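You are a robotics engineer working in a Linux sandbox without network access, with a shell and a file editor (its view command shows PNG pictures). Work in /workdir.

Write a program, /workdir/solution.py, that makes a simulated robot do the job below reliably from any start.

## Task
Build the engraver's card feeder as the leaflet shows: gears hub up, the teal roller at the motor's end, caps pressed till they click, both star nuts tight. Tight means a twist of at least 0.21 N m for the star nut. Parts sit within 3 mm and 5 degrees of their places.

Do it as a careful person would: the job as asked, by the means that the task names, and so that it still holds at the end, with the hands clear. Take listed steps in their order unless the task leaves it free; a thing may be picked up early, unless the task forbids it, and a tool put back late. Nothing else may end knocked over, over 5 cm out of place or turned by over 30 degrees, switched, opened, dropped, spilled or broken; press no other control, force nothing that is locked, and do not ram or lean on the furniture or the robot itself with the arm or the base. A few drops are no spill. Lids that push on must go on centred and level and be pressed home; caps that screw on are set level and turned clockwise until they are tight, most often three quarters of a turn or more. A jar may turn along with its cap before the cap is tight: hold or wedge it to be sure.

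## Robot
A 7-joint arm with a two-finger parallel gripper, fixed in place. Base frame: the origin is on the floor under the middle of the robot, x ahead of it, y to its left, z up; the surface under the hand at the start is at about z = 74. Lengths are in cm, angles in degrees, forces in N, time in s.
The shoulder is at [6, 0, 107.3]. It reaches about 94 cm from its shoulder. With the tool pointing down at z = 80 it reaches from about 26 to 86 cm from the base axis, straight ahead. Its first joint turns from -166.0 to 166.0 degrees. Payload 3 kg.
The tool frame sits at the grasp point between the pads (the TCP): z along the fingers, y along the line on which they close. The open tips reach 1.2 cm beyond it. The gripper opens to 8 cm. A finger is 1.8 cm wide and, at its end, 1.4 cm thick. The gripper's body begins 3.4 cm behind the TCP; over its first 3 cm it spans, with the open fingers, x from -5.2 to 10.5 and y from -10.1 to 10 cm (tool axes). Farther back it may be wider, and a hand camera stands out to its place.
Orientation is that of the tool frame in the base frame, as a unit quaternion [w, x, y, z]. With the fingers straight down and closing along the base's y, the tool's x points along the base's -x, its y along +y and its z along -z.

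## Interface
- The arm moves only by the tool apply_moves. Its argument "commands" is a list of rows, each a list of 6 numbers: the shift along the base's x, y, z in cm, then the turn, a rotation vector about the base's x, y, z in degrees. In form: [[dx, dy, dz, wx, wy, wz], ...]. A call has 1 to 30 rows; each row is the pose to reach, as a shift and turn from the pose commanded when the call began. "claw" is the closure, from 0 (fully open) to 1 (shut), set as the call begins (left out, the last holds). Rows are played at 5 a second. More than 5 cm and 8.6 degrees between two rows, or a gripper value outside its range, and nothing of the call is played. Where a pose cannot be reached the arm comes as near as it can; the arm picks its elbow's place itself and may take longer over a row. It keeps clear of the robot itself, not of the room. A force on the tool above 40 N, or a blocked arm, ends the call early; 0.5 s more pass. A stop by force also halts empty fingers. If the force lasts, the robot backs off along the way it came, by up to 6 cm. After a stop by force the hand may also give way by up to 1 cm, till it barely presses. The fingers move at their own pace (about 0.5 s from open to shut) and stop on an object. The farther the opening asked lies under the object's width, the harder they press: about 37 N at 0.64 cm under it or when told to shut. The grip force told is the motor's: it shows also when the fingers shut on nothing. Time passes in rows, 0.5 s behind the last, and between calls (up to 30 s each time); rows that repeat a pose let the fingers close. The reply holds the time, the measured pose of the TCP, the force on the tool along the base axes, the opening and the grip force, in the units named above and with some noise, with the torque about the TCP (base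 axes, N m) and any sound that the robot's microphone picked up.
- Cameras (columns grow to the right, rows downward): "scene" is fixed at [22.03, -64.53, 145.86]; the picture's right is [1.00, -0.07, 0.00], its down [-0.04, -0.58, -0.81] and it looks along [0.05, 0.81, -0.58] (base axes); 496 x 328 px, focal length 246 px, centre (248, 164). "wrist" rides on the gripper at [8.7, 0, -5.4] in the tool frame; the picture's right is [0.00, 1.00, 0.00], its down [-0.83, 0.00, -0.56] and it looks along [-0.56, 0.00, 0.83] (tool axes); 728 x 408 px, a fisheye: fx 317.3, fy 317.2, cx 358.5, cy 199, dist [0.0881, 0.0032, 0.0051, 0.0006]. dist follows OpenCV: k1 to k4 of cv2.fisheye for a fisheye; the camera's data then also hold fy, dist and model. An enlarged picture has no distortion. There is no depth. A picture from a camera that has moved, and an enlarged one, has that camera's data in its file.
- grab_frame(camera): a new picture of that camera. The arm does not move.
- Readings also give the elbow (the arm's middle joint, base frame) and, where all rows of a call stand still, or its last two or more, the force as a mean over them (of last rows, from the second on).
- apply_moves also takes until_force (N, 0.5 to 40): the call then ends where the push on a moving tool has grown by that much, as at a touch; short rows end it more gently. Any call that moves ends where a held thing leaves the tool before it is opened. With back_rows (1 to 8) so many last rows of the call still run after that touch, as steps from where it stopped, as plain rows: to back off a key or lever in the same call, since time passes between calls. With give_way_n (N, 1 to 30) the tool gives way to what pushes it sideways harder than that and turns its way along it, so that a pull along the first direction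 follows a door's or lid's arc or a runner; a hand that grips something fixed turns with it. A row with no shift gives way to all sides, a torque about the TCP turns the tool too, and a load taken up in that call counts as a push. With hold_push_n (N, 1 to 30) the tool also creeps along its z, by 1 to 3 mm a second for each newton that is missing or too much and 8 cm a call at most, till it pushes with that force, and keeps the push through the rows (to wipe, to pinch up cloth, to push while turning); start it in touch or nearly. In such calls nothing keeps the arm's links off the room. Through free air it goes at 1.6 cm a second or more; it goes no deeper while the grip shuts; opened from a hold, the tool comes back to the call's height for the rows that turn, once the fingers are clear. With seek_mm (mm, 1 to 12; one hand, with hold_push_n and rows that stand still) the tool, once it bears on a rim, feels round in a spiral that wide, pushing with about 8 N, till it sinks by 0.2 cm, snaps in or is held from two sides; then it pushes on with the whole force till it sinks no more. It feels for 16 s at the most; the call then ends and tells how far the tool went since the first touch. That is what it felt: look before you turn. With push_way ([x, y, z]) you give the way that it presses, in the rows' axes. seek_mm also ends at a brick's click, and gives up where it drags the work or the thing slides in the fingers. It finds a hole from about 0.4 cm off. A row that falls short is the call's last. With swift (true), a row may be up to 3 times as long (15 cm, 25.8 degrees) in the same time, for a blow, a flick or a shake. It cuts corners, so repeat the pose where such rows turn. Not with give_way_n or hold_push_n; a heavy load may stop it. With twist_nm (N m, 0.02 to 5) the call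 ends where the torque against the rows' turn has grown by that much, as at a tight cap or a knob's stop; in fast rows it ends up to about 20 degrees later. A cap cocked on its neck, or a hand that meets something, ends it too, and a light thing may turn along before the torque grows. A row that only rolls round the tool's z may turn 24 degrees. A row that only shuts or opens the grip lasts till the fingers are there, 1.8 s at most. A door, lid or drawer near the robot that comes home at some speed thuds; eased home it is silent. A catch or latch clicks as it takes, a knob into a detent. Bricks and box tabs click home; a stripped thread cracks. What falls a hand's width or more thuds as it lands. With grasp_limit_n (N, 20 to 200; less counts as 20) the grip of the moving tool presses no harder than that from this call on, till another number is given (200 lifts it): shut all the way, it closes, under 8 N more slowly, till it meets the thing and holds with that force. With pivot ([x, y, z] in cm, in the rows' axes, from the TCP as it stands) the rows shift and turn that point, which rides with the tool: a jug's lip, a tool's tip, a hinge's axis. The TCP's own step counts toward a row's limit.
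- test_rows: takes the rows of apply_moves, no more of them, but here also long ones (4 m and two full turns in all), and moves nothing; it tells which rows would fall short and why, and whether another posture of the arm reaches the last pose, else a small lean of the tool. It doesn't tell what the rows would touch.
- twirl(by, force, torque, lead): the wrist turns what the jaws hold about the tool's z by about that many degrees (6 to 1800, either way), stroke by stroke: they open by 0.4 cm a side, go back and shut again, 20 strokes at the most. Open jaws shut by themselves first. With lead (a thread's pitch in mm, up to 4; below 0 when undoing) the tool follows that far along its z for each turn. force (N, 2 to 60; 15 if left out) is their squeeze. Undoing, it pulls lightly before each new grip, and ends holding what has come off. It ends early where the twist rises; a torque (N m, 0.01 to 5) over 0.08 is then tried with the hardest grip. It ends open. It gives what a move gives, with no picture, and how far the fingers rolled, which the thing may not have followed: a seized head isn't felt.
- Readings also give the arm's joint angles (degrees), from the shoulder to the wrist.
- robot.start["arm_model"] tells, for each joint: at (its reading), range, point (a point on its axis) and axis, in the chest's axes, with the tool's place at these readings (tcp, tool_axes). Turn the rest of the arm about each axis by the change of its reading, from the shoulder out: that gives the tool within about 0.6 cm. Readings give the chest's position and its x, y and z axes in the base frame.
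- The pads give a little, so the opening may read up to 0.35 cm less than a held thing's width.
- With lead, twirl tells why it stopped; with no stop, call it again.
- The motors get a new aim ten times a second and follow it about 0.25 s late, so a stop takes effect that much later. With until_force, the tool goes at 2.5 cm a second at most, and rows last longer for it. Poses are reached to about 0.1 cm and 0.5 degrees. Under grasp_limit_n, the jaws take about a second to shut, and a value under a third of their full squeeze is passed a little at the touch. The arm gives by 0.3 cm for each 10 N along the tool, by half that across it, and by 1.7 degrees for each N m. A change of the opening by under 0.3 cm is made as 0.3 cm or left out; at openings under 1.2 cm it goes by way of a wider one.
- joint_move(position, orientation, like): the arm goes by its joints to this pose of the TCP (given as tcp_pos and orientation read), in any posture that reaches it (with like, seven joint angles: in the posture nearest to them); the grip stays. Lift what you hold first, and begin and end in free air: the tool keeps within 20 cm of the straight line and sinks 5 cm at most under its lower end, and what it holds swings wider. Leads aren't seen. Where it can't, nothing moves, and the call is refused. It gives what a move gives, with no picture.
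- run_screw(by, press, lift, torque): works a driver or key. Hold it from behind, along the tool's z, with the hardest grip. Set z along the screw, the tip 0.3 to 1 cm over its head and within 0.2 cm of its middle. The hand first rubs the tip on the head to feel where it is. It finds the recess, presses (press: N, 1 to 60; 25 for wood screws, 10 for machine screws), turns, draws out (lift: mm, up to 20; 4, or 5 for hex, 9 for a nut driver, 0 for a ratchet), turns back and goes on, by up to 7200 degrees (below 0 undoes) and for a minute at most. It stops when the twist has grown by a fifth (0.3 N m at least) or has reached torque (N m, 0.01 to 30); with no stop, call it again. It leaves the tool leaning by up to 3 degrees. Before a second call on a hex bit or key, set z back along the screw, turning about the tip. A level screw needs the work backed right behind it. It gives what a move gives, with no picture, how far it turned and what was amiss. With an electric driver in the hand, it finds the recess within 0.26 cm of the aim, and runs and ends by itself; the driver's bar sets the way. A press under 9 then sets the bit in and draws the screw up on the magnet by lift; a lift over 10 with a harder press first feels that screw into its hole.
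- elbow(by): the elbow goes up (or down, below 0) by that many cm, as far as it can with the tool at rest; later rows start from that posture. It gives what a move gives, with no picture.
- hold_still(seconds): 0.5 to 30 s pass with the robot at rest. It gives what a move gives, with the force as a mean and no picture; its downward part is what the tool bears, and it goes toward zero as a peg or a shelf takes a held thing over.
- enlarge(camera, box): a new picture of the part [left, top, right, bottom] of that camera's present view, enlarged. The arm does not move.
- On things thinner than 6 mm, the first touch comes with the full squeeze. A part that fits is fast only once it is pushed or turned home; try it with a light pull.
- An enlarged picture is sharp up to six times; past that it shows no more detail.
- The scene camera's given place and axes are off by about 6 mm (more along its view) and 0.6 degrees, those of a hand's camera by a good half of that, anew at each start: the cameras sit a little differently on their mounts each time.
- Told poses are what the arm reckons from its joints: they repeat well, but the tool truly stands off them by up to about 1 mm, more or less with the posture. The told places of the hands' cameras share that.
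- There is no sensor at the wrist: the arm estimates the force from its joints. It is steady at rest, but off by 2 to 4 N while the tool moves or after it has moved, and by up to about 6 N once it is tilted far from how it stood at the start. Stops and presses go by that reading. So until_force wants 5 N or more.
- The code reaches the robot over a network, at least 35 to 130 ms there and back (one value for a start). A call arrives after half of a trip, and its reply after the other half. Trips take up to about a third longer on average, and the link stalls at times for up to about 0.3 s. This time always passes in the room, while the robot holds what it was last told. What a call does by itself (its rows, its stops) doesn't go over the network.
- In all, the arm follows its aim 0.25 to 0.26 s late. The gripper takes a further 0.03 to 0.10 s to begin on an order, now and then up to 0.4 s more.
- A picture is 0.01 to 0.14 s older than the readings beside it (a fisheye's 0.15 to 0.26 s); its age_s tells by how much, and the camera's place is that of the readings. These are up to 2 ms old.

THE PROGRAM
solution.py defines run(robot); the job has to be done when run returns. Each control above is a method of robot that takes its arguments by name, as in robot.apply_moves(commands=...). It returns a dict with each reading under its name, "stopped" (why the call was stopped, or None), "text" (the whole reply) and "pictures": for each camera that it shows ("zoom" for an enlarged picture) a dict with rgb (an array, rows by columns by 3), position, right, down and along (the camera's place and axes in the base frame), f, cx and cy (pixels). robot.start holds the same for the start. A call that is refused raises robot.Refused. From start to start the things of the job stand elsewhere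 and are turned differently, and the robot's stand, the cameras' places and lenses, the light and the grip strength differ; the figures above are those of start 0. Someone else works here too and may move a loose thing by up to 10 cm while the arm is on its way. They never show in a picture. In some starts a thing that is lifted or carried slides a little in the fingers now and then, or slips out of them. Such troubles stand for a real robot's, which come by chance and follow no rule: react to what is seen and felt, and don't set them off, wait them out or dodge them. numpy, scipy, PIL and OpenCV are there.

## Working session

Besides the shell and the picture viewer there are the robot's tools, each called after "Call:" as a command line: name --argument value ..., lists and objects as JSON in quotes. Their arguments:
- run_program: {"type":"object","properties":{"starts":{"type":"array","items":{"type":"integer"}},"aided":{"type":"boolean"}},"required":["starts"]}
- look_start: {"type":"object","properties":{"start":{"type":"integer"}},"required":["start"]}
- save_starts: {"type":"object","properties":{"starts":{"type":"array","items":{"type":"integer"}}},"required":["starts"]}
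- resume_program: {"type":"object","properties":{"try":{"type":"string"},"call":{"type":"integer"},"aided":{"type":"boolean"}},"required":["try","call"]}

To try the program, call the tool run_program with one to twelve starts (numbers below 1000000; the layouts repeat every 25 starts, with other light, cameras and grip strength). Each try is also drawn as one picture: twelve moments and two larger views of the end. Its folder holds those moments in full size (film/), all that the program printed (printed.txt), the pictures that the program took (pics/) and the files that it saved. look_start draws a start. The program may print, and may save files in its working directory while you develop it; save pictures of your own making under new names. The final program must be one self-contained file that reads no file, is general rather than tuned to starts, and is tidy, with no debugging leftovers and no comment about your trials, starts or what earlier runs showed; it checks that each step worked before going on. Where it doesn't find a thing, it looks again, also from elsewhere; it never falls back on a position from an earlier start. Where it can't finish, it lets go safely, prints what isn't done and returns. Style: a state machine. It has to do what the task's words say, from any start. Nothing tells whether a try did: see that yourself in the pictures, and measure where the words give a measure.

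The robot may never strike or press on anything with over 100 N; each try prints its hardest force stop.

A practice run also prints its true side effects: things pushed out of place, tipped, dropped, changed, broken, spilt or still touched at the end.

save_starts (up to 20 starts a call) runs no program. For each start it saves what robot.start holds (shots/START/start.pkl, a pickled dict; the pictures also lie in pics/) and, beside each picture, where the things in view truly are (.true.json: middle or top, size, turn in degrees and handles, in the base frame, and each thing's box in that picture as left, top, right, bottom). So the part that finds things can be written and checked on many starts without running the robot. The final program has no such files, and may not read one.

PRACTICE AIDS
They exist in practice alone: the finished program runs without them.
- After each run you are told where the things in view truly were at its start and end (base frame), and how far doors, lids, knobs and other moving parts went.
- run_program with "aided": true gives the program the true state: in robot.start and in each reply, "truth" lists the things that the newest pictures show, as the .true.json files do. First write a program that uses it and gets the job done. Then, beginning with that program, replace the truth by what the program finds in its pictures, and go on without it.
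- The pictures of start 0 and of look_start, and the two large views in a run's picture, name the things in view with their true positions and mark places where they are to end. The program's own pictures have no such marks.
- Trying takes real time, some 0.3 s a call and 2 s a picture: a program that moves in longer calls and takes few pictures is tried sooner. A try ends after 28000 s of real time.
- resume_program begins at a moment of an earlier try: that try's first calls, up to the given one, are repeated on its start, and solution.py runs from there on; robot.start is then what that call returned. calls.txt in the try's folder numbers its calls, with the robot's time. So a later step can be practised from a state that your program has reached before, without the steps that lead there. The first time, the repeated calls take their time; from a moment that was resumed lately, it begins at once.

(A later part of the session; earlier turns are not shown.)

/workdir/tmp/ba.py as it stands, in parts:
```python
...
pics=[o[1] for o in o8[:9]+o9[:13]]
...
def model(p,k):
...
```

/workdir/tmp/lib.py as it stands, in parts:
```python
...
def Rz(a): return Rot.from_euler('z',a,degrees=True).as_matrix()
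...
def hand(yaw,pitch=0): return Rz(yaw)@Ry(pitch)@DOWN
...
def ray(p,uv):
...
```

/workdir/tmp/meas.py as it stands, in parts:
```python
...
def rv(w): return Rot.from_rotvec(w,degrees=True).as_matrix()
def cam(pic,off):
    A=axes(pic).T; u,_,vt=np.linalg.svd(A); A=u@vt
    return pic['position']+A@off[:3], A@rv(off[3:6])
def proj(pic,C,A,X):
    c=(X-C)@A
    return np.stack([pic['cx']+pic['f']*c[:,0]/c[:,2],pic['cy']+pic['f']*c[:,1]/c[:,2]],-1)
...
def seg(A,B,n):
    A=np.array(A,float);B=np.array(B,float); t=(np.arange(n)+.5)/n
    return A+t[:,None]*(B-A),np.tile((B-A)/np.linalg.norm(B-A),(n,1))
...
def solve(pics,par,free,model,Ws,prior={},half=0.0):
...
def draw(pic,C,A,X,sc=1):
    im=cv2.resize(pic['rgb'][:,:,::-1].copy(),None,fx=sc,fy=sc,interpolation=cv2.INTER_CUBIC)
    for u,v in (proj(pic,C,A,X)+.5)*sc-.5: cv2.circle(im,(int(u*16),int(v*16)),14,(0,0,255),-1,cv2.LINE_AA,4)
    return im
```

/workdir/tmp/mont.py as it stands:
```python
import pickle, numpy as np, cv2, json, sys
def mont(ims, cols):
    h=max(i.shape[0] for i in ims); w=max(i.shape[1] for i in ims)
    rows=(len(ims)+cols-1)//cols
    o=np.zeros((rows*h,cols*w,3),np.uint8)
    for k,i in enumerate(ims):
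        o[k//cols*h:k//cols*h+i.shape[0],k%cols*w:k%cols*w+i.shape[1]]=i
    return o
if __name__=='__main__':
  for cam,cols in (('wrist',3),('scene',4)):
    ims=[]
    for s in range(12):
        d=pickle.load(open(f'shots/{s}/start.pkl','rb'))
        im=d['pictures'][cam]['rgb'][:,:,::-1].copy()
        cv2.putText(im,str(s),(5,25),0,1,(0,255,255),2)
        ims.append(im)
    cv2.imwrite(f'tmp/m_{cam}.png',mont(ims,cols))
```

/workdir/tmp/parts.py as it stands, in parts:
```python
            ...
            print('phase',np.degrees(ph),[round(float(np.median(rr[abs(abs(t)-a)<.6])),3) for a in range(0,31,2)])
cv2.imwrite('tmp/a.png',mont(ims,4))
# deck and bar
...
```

Call:
run_program --starts '[2,8,9,12,14,22]' --aided true

```text
start 2: the program ran to its end; ended at 16 s after 12 calls; force stops 0; side effects: none; picture: runs/010_start2/film.png
truly, at the start (base frame, cm): feeder chassis middle [50.0, 26.4, 78.1], turned 16.0 degrees; feeder deck middle [44.2, 51.5, 75.7], turned -53.0 degrees; bearing bar middle [50.5, 56.2, 75.8], turned -53.0 degrees; drive gear middle [33.8, 33.8, 74.6], turned 54.0 degrees; drive roller middle [60.1, -1.0, 75.1], turned -147.0 degrees; cleaning roller middle [64.0, 2.1, 75.1], turned -105.0 degrees; drive gear middle [40.9, 38.3, 74.6], turned -45.0 degrees; drive roller middle [76.4, 13.7, 75.1], turned -103.0 degrees; pinch roller middle [79.1, -6.3, 75.1], turned 51.0 degrees; drive gear middle [36.5, 63.4, 74.6], turned 153.0 degrees; drive roller middle [62.0, -8.3, 75.1], turned -165.0 degrees; pinch roller middle [54.6, 13.1, 75.1], turned -77.0 degrees; idler gear middle [25.4, 37.9, 74.6], turned 124.0 degrees; spacer sleeve middle [67.6, -6.2, 75.2], turned -116.0 degrees; idler gear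 middle [26.0, 47.6, 74.6], turned 118.0 degrees; spacer sleeve middle [69.4, -18.5, 75.2], turned 61.0 degrees
truly, at the end (base frame, cm): feeder chassis middle [50.0, 26.4, 78.1], turned 16.0 degrees; feeder deck middle [44.2, 51.5, 75.7], turned -53.0 degrees; bearing bar middle [50.5, 56.2, 75.8], turned -53.0 degrees; drive gear middle [33.8, 33.8, 74.6], turned 54.0 degrees; drive roller middle [60.1, -1.0, 75.1], turned -147.0 degrees; cleaning roller middle [64.0, 2.1, 75.1], turned -105.0 degrees; drive gear middle [40.9, 38.3, 74.6], turned -45.0 degrees; drive roller middle [76.4, 13.7, 75.1], turned -103.0 degrees; drive gear middle [36.5, 63.4, 74.6], turned 153.0 degrees; drive roller middle [62.0, -8.3, 75.1], turned -165.0 degrees; pinch roller middle [54.6, 13.1, 75.1], turned -77.0 degrees; idler gear middle [25.4, 37.9, 74.6], turned 124.0 degrees; idler gear middle [26.0, 47.6, 74.6], turned 118.0 degrees; shaft cap middle [71.1, 23.3, 74.7], turned 102.0 degrees

start 8: the program ran to its end; ended at 15 s after 12 calls; force stops 0; side effects: none; picture: runs/010_start8/film.png
truly, at the start (base frame, cm): feeder chassis middle [46.7, 53.3, 78.1], turned -132.0 degrees; feeder deck middle [28.2, 73.8, 75.7], turned -41.0 degrees; bearing bar middle [33.4, 79.6, 75.8], turned -41.0 degrees; drive gear middle [43.7, 67.2, 74.6], turned -98.0 degrees; drive roller middle [45.8, 31.1, 75.1], turned 120.0 degrees; cleaning roller middle [62.9, 31.8, 75.1], turned 130.0 degrees; drive gear middle [27.1, 46.4, 74.6], turned 122.0 degrees; drive roller middle [65.7, 25.6, 75.1], turned -48.0 degrees; pinch roller middle [73.2, 36.7, 75.1], turned -31.0 degrees; drive gear middle [22.5, 56.5, 74.6], turned -144.0 degrees; drive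 roller middle [60.4, 27.6, 75.1], turned -134.0 degrees; pinch roller middle [54.3, 45.8, 75.1], turned 157.0 degrees; idler gear middle [29.6, 60.5, 74.6], turned 72.0 degrees; spacer sleeve middle [32.2, 42.3, 75.2], turned -48.0 degrees; idler gear middle [13.0, 56.0, 74.6], turned -86.0 degrees; spacer sleeve middle [57.3, 49.5, 75.2], turned 42.0 degrees
truly, at the end (base frame, cm): feeder chassis middle [46.7, 53.3, 78.1], turned -132.0 degrees; feeder deck middle [28.2, 73.8, 75.7], turned -41.0 degrees; bearing bar middle [33.4, 79.6, 75.8], turned -41.0 degrees; drive roller middle [45.8, 31.1, 75.1], turned 120.0 degrees; cleaning roller middle [62.9, 31.8, 75.1], turned 130.0 degrees; drive roller middle [65.7, 25.6, 75.1], turned -48.0 degrees; pinch roller middle [73.2, 36.7, 75.1], turned -31.0 degrees; drive roller middle [60.4, 27.6, 75.1], turned -134.0 degrees; star nut middle [76.4, 31.9, 74.8], turned -132.0 degrees; star nut middle [77.9, 24.8, 74.8], turned 96.0 degrees

start 9: the program ran to its end; ended at 14 s after 12 calls; force stops 0; side effects: none; picture: runs/010_start9/film.png
truly, at the start (base frame, cm): feeder chassis middle [62.1, 4.4, 78.1], turned -178.0 degrees; feeder deck middle [56.3, 42.8, 75.7], turned -87.0 degrees; bearing bar middle [64.0, 43.3, 75.8], turned -87.0 degrees; drive gear middle [56.3, 15.4, 74.6], turned 91.0 degrees; drive roller middle [39.8, 4.0, 75.1], turned -162.0 degrees; cleaning roller middle [66.2, -5.6, 75.1], turned -177.0 degrees; drive gear middle [44.9, 20.8, 74.6], turned 160.0 degrees; drive roller middle [48.0, -6.4, 75.1], turned -35.0 degrees; pinch roller middle [42.4, -10.6, 75.1], turned 153.0 degrees; drive gear middle [46.9, 37.4, 74.6], turned -132.0 degrees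; drive roller middle [49.8, -13.1, 75.1], turned -20.0 degrees; pinch roller middle [44.8, -0.2, 75.1], turned -91.0 degrees; idler gear middle [38.7, 24.4, 74.6], turned 13.0 degrees; spacer sleeve middle [52.2, -23.6, 75.2], turned 157.0 degrees; idler gear middle [36.9, 31.4, 74.6], turned 123.0 degrees; spacer sleeve middle [43.6, 11.6, 75.2], turned -141.0 degrees
truly, at the end (base frame, cm): feeder chassis middle [62.1, 4.4, 78.1], turned -178.0 degrees; feeder deck middle [56.3, 42.8, 75.7], turned -87.0 degrees; bearing bar middle [64.0, 43.3, 75.8], turned -87.0 degrees; drive gear middle [56.3, 15.4, 74.6], turned 91.0 degrees; drive roller middle [39.8, 4.0, 75.1], turned -162.0 degrees; cleaning roller middle [66.2, -5.6, 75.1], turned -177.0 degrees; drive gear middle [44.9, 20.8, 74.6], turned 160.0 degrees; drive roller middle [48.0, -6.4, 75.1], turned -35.0 degrees; pinch roller middle [42.4, -10.6, 75.1], turned 153.0 degrees; drive gear middle [46.9, 37.4, 74.6], turned -132.0 degrees; drive roller middle [49.8, -13.1, 75.1], turned -20.0 degrees; pinch roller middle [44.8, -0.2, 75.1], turned -91.0 degrees; idler gear middle [38.7, 24.4, 74.6], turned 13.0 degrees; idler gear middle [36.9, 31.4, 74.6], turned 123.0 degrees; spacer sleeve middle [43.6, 11.6, 75.2], turned -141.0 degrees; star nut middle [58.7, -25.7, 74.8], turned 48.0 degrees

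start 12: the program ran to its end; ended at 15 s after 12 calls; force stops 0; side effects: none; picture: runs/010_start12/film.png
truly, at the start (base frame, cm): feeder chassis middle [64.1, -14.5, 78.1], turned 61.0 degrees; feeder deck middle [71.4, 9.9, 75.7], turned -107.0 degrees; bearing bar middle [78.8, 7.5, 75.8], turned -107.0 degrees; drive gear middle [47.2, -0.8, 74.6], turned -37.0 degrees; drive roller middle [47.1, -22.5, 75.1], turned -58.0 degrees; cleaning roller middle [53.4, -38.0, 75.1], turned -96.0 degrees; drive gear middle [60.7, 9.6, 74.6], turned -129.0 degrees; drive roller middle [43.4, -39.2, 75.1], turned -101.0 degrees; pinch roller middle [50.0, -56.1, 75.1], turned -135.0 degrees; drive gear middle [64.3, 23.8, 74.6], turned -98.0 degrees; drive roller middle [41.1, -48.4, 75.1], turned -16.0 degrees; pinch roller middle [56.6, -31.1, 75.1], turned -25.0 degrees; idler gear middle [56.0, 0.9, 74.6], turned 163.0 degrees; spacer sleeve middle [37.8, -28.9, 75.2], turned 5.0 degrees; idler gear middle [55.3, 9.2, 74.6], turned 177.0 degrees; spacer sleeve middle [62.3, -37.3, 75.2], turned -103.0 degrees
truly, at the end (base frame, cm): feeder chassis middle [64.1, -14.5, 78.1], turned 61.0 degrees; feeder deck middle [71.4, 9.9, 75.7], turned -107.0 degrees; bearing bar middle [78.8, 7.5, 75.8], turned -107.0 degrees; drive gear middle [47.2, -0.8, 74.6], turned -37.0 degrees; drive roller middle [47.1, -22.5, 75.1], turned -58.0 degrees; cleaning roller middle [53.4, -38.0, 75.1], turned -96.0 degrees; drive gear middle [60.7, 9.6, 74.6], turned -129.0 degrees; drive roller middle [43.4, -39.2, 75.1], turned -101.0 degrees; pinch roller middle [50.0, -56.1, 75.1], turned -135.0 degrees; drive gear middle [64.3, 23.8, 74.6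], turned -98.0 degrees; drive roller middle [41.1, -48.4, 75.1], turned -16.0 degrees; idler gear middle [56.0, 0.9, 74.6], turned 163.0 degrees; idler gear middle [55.3, 9.2, 74.6], turned 177.0 degrees; star nut middle [52.4, -46.9, 74.8], turned -74.0 degrees; star nut middle [57.8, -56.3, 74.8], turned -125.0 degrees

start 14: the program ran to its end; ended at 16 s after 12 calls; force stops 0; side effects: none; picture: runs/010_start14/film.png
truly, at the start (base frame, cm): feeder chassis middle [29.1, 43.3, 78.1], turned 13.0 degrees; feeder deck middle [5.2, 71.2, 75.7], turned -38.0 degrees; bearing bar middle [10.0, 77.4, 75.8], turned -38.0 degrees; drive gear middle [15.3, 53.8, 74.6], turned 14.0 degrees; drive roller middle [38.2, 23.1, 75.1], turned 38.0 degrees; cleaning roller middle [44.5, 35.6, 75.1], turned -21.0 degrees; drive gear middle [0.4, 60.1, 74.6], turned -6.0 degrees; drive roller middle [40.1, 28.2, 75.1], turned -17.0 degrees; pinch roller middle [57.3, 32.3, 75.1], turned 85.0 degrees; drive gear middle [-7.1, 61.3, 74.6], turned -136.0 degrees; drive roller middle [51.1, 27.0, 75.1], turned -116.0 degrees; pinch roller middle [45.6, 39.9, 75.1], turned 118.0 degrees; idler gear middle [9.2, 50.0, 74.6], turned 113.0 degrees; spacer sleeve middle [41.4, 54.0, 75.2], turned -170.0 degrees; idler gear middle [6.3, 55.0, 74.6], turned -34.0 degrees; spacer sleeve middle [70.4, 30.4, 75.2], turned 5.0 degrees
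truly, at the end (base frame, cm): feeder chassis middle [29.1, 43.3, 78.1], turned 13.0 degrees; feeder deck middle [5.2, 71.2, 75.7], turned -38.0 degrees; bearing bar middle [10.0, 77.4, 75.8], turned -38.0 degrees; drive gear middle [15.3, 53.8, 74.6], turned 14.0 degrees; drive roller middle [38.2, 23.1, 75.1], turned 38.0 degrees; cleaning roller middle [44.5, 35.6, 75.1], turned -21.0 degrees; drive gear middle [0.4, 60.1, 74.6], turned -6.0 degrees; drive roller middle [40.1, 28.2, 75.1], turned -17.0 degrees; pinch roller middle [57.3, 32.3, 75.1], turned 85.0 degrees; drive gear middle [-7.1, 61.3, 74.6], turned -136.0 degrees; drive roller middle [51.1, 27.0, 75.1], turned -116.0 degrees; pinch roller middle [45.6, 39.9, 75.1], turned 118.0 degrees; idler gear middle [9.2, 50.0, 74.6], turned 113.0 degrees; spacer sleeve middle [41.4, 54.0, 75.2], turned -170.0 degrees; idler gear middle [6.3, 55.0, 74.6], turned -34.0 degrees; spacer sleeve middle [70.4, 30.4, 75.2], turned 5.0 degrees

start 22: the program ran to its end; ended at 15 s after 12 calls; force stops 0; side effects: none; picture: runs/010_start22/film.png
truly, at the start (base frame, cm): feeder chassis middle [35.9, 53.6, 78.1], turned -76.0 degrees; feeder deck middle [26.2, 79.4, 75.7], turned -55.0 degrees; bearing bar middle [32.6, 83.9, 75.8], turned -55.0 degrees; drive gear middle [20.7, 62.7, 74.6], turned -57.0 degrees; drive roller middle [39.4, 34.6, 75.1], turned 82.0 degrees; cleaning roller middle [46.4, 41.0, 75.1], turned -1.0 degrees; drive gear middle [18.3, 69.7, 74.6], turned -45.0 degrees; drive roller middle [49.3, 30.2, 75.1], turned -50.0 degrees; pinch roller middle [53.1, 11.1, 75.1], turned 79.0 degrees; drive gear middle [12.7, 73.9, 74.6], turned -81.0 degrees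; drive roller middle [58.6, 30.3, 75.1], turned 67.0 degrees; pinch roller middle [54.1, 52.4, 75.1], turned 33.0 degrees; idler gear middle [20.7, 49.1, 74.6], turned 145.0 degrees; spacer sleeve middle [46.1, 16.5, 75.2], turned 84.0 degrees; idler gear middle [11.9, 60.1, 74.6], turned 130.0 degrees; spacer sleeve middle [41.6, 27.8, 75.2], turned -77.0 degrees
truly, at the end (base frame, cm): feeder chassis middle [35.9, 53.6, 78.1], turned -76.0 degrees; feeder deck middle [26.2, 79.4, 75.7], turned -55.0 degrees; bearing bar middle [32.6, 83.9, 75.8], turned -55.0 degrees; drive gear middle [20.7, 62.7, 74.6], turned -57.0 degrees; drive roller middle [39.4, 34.6, 75.1], turned 82.0 degrees; cleaning roller middle [46.4, 41.0, 75.1], turned -1.0 degrees; drive gear middle [18.3, 69.7, 74.6], turned -45.0 degrees; drive roller middle [49.3, 30.2, 75.1], turned -50.0 degrees; pinch roller middle [53.1, 11.1, 75.1], turned 79.0 degrees; drive gear middle [12.7, 73.9, 74.6], turned -81.0 degrees; drive roller middle [58.6, 30.3, 75.1], turned 67.0 degrees; spacer sleeve middle [46.1, 16.5, 75.2], turned 84.0 degrees; spacer sleeve middle [41.6, 27.8, 75.2], turned -77.0 degrees; shaft cap middle [59.2, 40.5, 74.7], turned 17.0 degrees; star nut middle [74.5, 35.6, 74.8], turned 58.0 degrees; star nut middle [78.3, 25.7, 74.8], turned -171.0 degrees
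```

```bash
cd /workdir
python3 - <<'E'
import sys; sys.path.insert(0,'tmp')
from lib import *
from mont import mont
ims=[]
for s,azs in ((2,(0,45)),(22,(45,90)),(12,(-45,0))):
    for az,z,t in pickle.load(open(f'runs/010_start{s}/views.pkl','rb')):
        if az in azs:
            im=z['rgb'][:,:,::-1].copy(); cv2.putText(im,f'{s} {az}',(5,25),0,1,(0,255,255),2); ims.append(im)
        for x in t:
            if x['name'] in('leaflet','deck rest','star nut','shaft cap') and s==2: print(s,az,x)
print({k:v for k,v in z.items() if k!='rgb'})
cv2.imwrite('tmp/a.png',mont([cv2.resize(i,(600,600),interpolation=cv2.INTER_AREA) for i in ims],3))
E
```

```text
{'position': array([  5.99,  45.95, 118.95]), 'right': array([-1.e+00,  7.e-04,  4.e-04]), 'down': array([8.000e-04, 9.540e-01, 2.998e-01]), 'along': array([-1.000e-04,  2.998e-01, -9.540e-01]), 'f': 523.2, 'cx': 362.7, 'cy': 389.1, 'age_s': 0.253}
```

View /workdir/tmp/a.png

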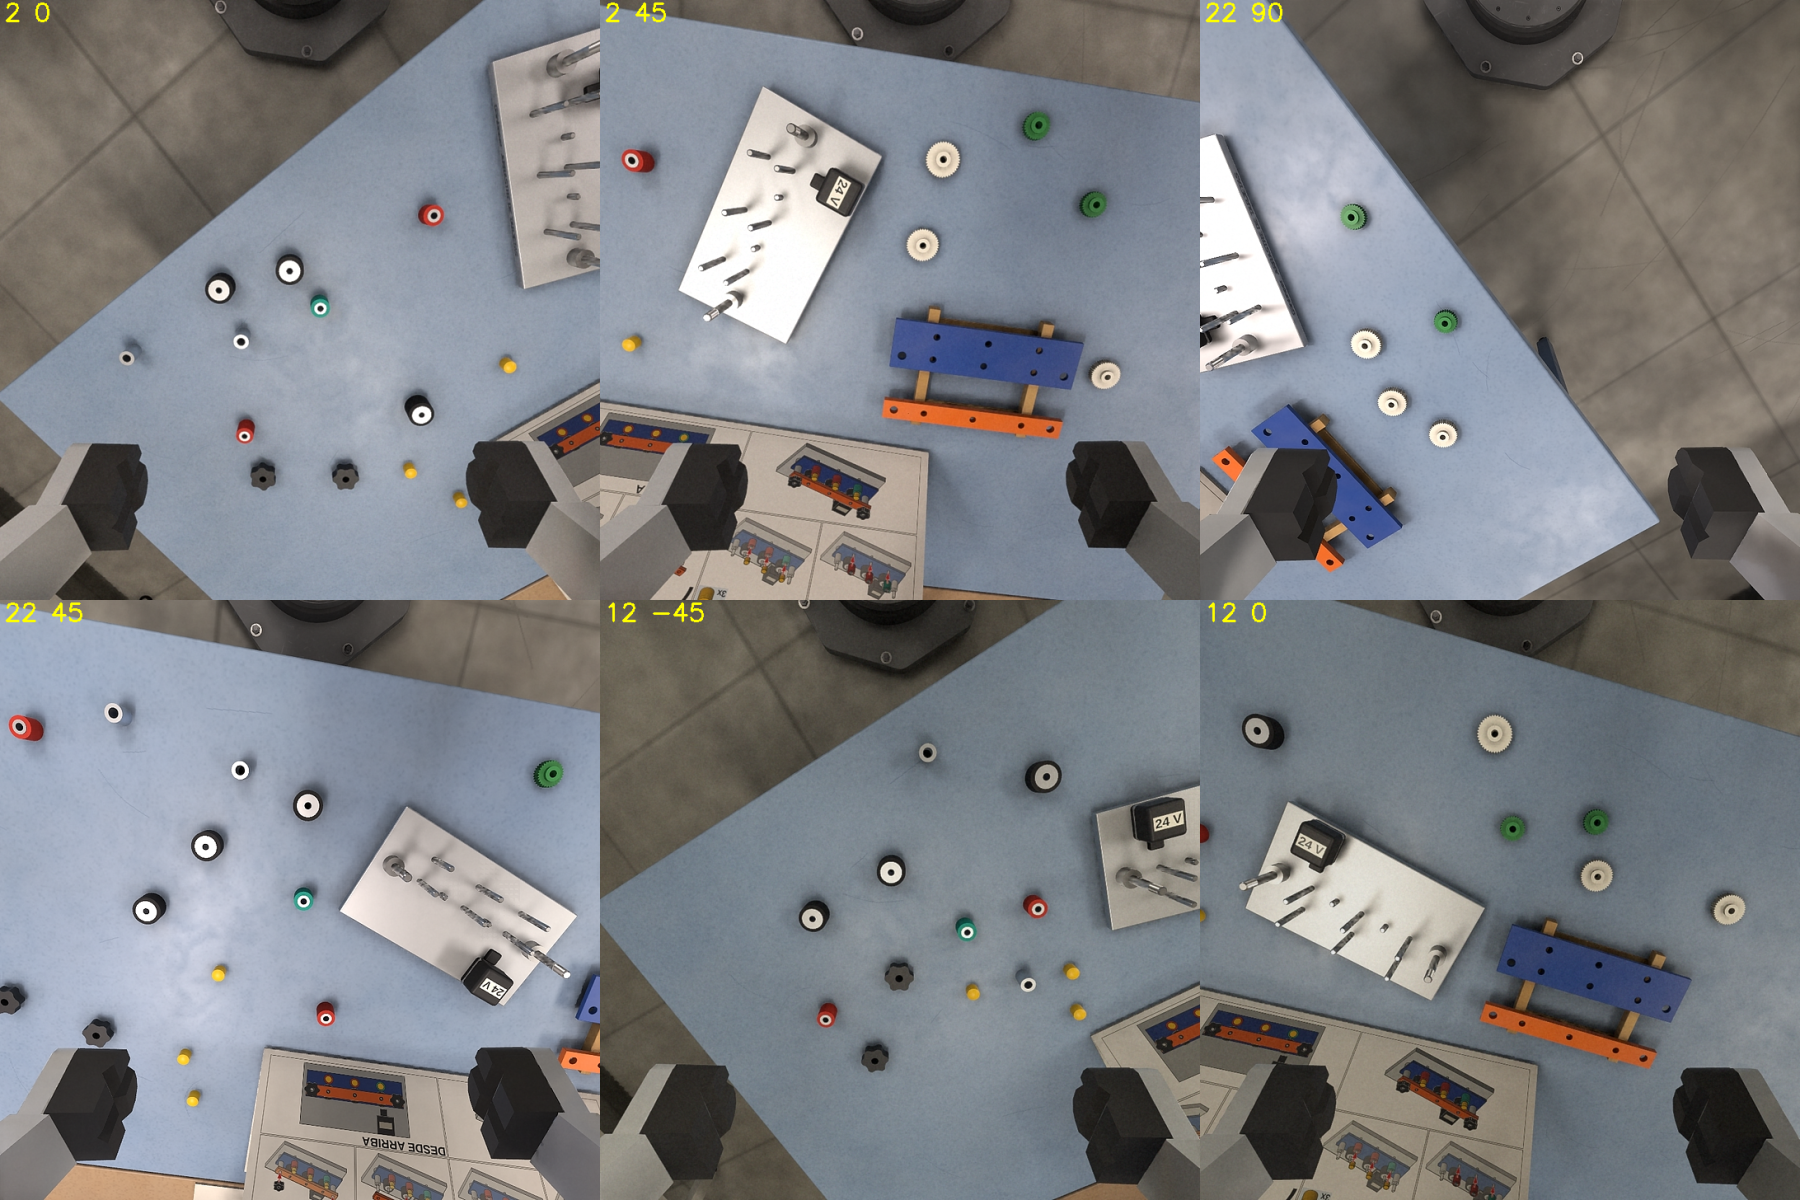

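```bash
cd /workdir; cat > tmp/misc.py <<'E'
import sys,json; sys.path.insert(0,'tmp')
import ba
from ba import *
np.set_printoptions(suppress=True,linewidth=200,precision=2)
par=pickle.load(open('tmp/par2.pkl','rb'))
R=rv(np.r_[par['pose'][3:5],0])@Rz(par['pose'][5]); t=par['pose'][:3]
def tri(obs):
    A=np.zeros((3,3));b=np.zeros(3)
    for C,d in obs:
        d=d/np.linalg.norm(d); M=np.eye(3)-np.outer(d,d); A+=M;b+=M@C
    return np.linalg.solve(A,b)
def obs(k,u,v):
    C,A=cam(pics[k],par['off']+par[f'd{k}']); p=pics[k]; return C,A@[(u-p['cx'])/p['f'],(v-p['cy'])/p['f'],1]
# label corners: views 0 (ch-48), 2 (ch42), 5 (top132)
print('label',(tri([obs(0,487,452),obs(2,982.5-728,471),obs(5,1696-1456,271)])-t)@R)
def box(lo,hi):
    F=[]
    for i in range(3):
        for a in(0,1):
            for b in(0,1):
                A=np.array(lo,float);j,k=(i+1)%3,(i+2)%3; A[j]=(lo,hi)[a][j];A[k]=(lo,hi)[b][k];B=A.copy();B[i]=hi[i];F.append(seg(A,B,12)[0])
    return np.concatenate(F)
X=np.concatenate([box((-8,2.75,1.2),(-4.4,6.25,5.0)),box((-6.85,1.3,1.2),(-5.55,2.75,2.3))])@R.T+t
ims=[]
for k in (0,2,5,8):
    C,A=model(par,k)[:2]; u,v=proj(pics[k],C,A,X).mean(0).astype(int); im=draw(pics[k],C,A,X,2)
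    ims.append(im[max(0,2*v-200):2*v+200,2*u-200:2*u+200])
cv2.imwrite('tmp/a.png',mont(ims,4))
# bevel
def model2(p,k):
    C,A=cam(pics[k],p['off']+p[f'd{k}']); e=(C-t)@R; b=p['b']; F=[]
    for ax,s in((0,1),(0,-1),(1,1),(1,-1)):
        h=(p['HX'],p['HY']); e0=(cam(pics[k],par['off'])[0]-t)@R
        far=s*e0[ax]<(11,6.25)[ax]-.3
        if far!=p['far']: continue
        c=np.array([s*(h[ax]-b),p['T']-b if far else p['B']+b]); d=c-e[[ax,2]]; d/=np.linalg.norm(d); n=np.array([-d[1],d[0]]); n*=np.sign(n[0]*s)
        q=c+b*n; L=(6,10.7)[ax]; A0=np.zeros(3);A0[ax]=q[0];A0[2]=q[1];B0=A0.copy();A0[1-ax]=-L;B0[1-ax]=L; F.append(seg(A0,B0,40))
    if not F: F=[seg([50,0,0],[51,0,0],1)]
    return C,A,np.concatenate([f[0] for f in F])@R.T+t,np.concatenate([f[1] for f in F])@R.T
par.update(b=.15,HX=11.,HY=6.25,T=1.2,B=-.03,far=1.)
p=solve(pics,par,['b','T'],model2,[3,2,2]); print({k:p[k] for k in('b','HX','HY','T')})
p=solve(pics,p,['b','T','HX','HY'],model2,[3,2,2]); print({k:p[k] for k in('b','HX','HY','T')})
p['far']=0.; p=solve(pics,p,['B'],model2,[3,2,2]); print(p['B'])
# leaflet
ld=lambda f:{k:(np.array(v) if isinstance(v,list) else v) for k,v in json.load(open(f)).items()}
w=ld('runs/004_start0/pics/002_wrist.json'); w0=ld('runs/004_start0/pics/000_wrist.json'); sc=ld('runs/004_start0/pics/000_scene.json')
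s=728/640
for nm,a,b,c in (('bottom L',(1076,707),(640,145),None),('bottom R',(803,710),(420,280),None)):
    print(nm,tri([(w['position'],ray(w,[(a[0]-640)*s,(a[1]-620)*s])),(w0['position'],ray(w0,b))]))
z=ld('runs/004_start0/pics/003_zoom.json')
cv2.imwrite('tmp/b.png',mont([cv2.imread('runs/004_start0/pics/003_zoom.png'),cv2.resize(cv2.imread('shots/0/pics/000_scene.png')[60:180,270:400],None,fx=6,fy=6,interpolation=cv2.INTER_CUBIC)],2))
E
python3 tmp/misc.py
```

```text
label [-4.99  4.39  4.41]
median res 0.16621213966510945 n 1771
{'b': np.float64(0.5295026656449122), 'HX': array(11.), 'HY': array(6.25), 'T': np.float64(1.4532889678058436)}
median res 0.10732074031266198 n 1795
{'b': np.float64(0.0649304895953582), 'HX': np.float64(10.935733904792368), 'HY': np.float64(6.195829029979218), 'T': np.float64(1.2340930984810972)}
median res 0.2766493995982963 n 339
-0.033435563209198035
bottom L [48.92 64.88 74.35]
bottom R [75.68 33.11 74.64]
```

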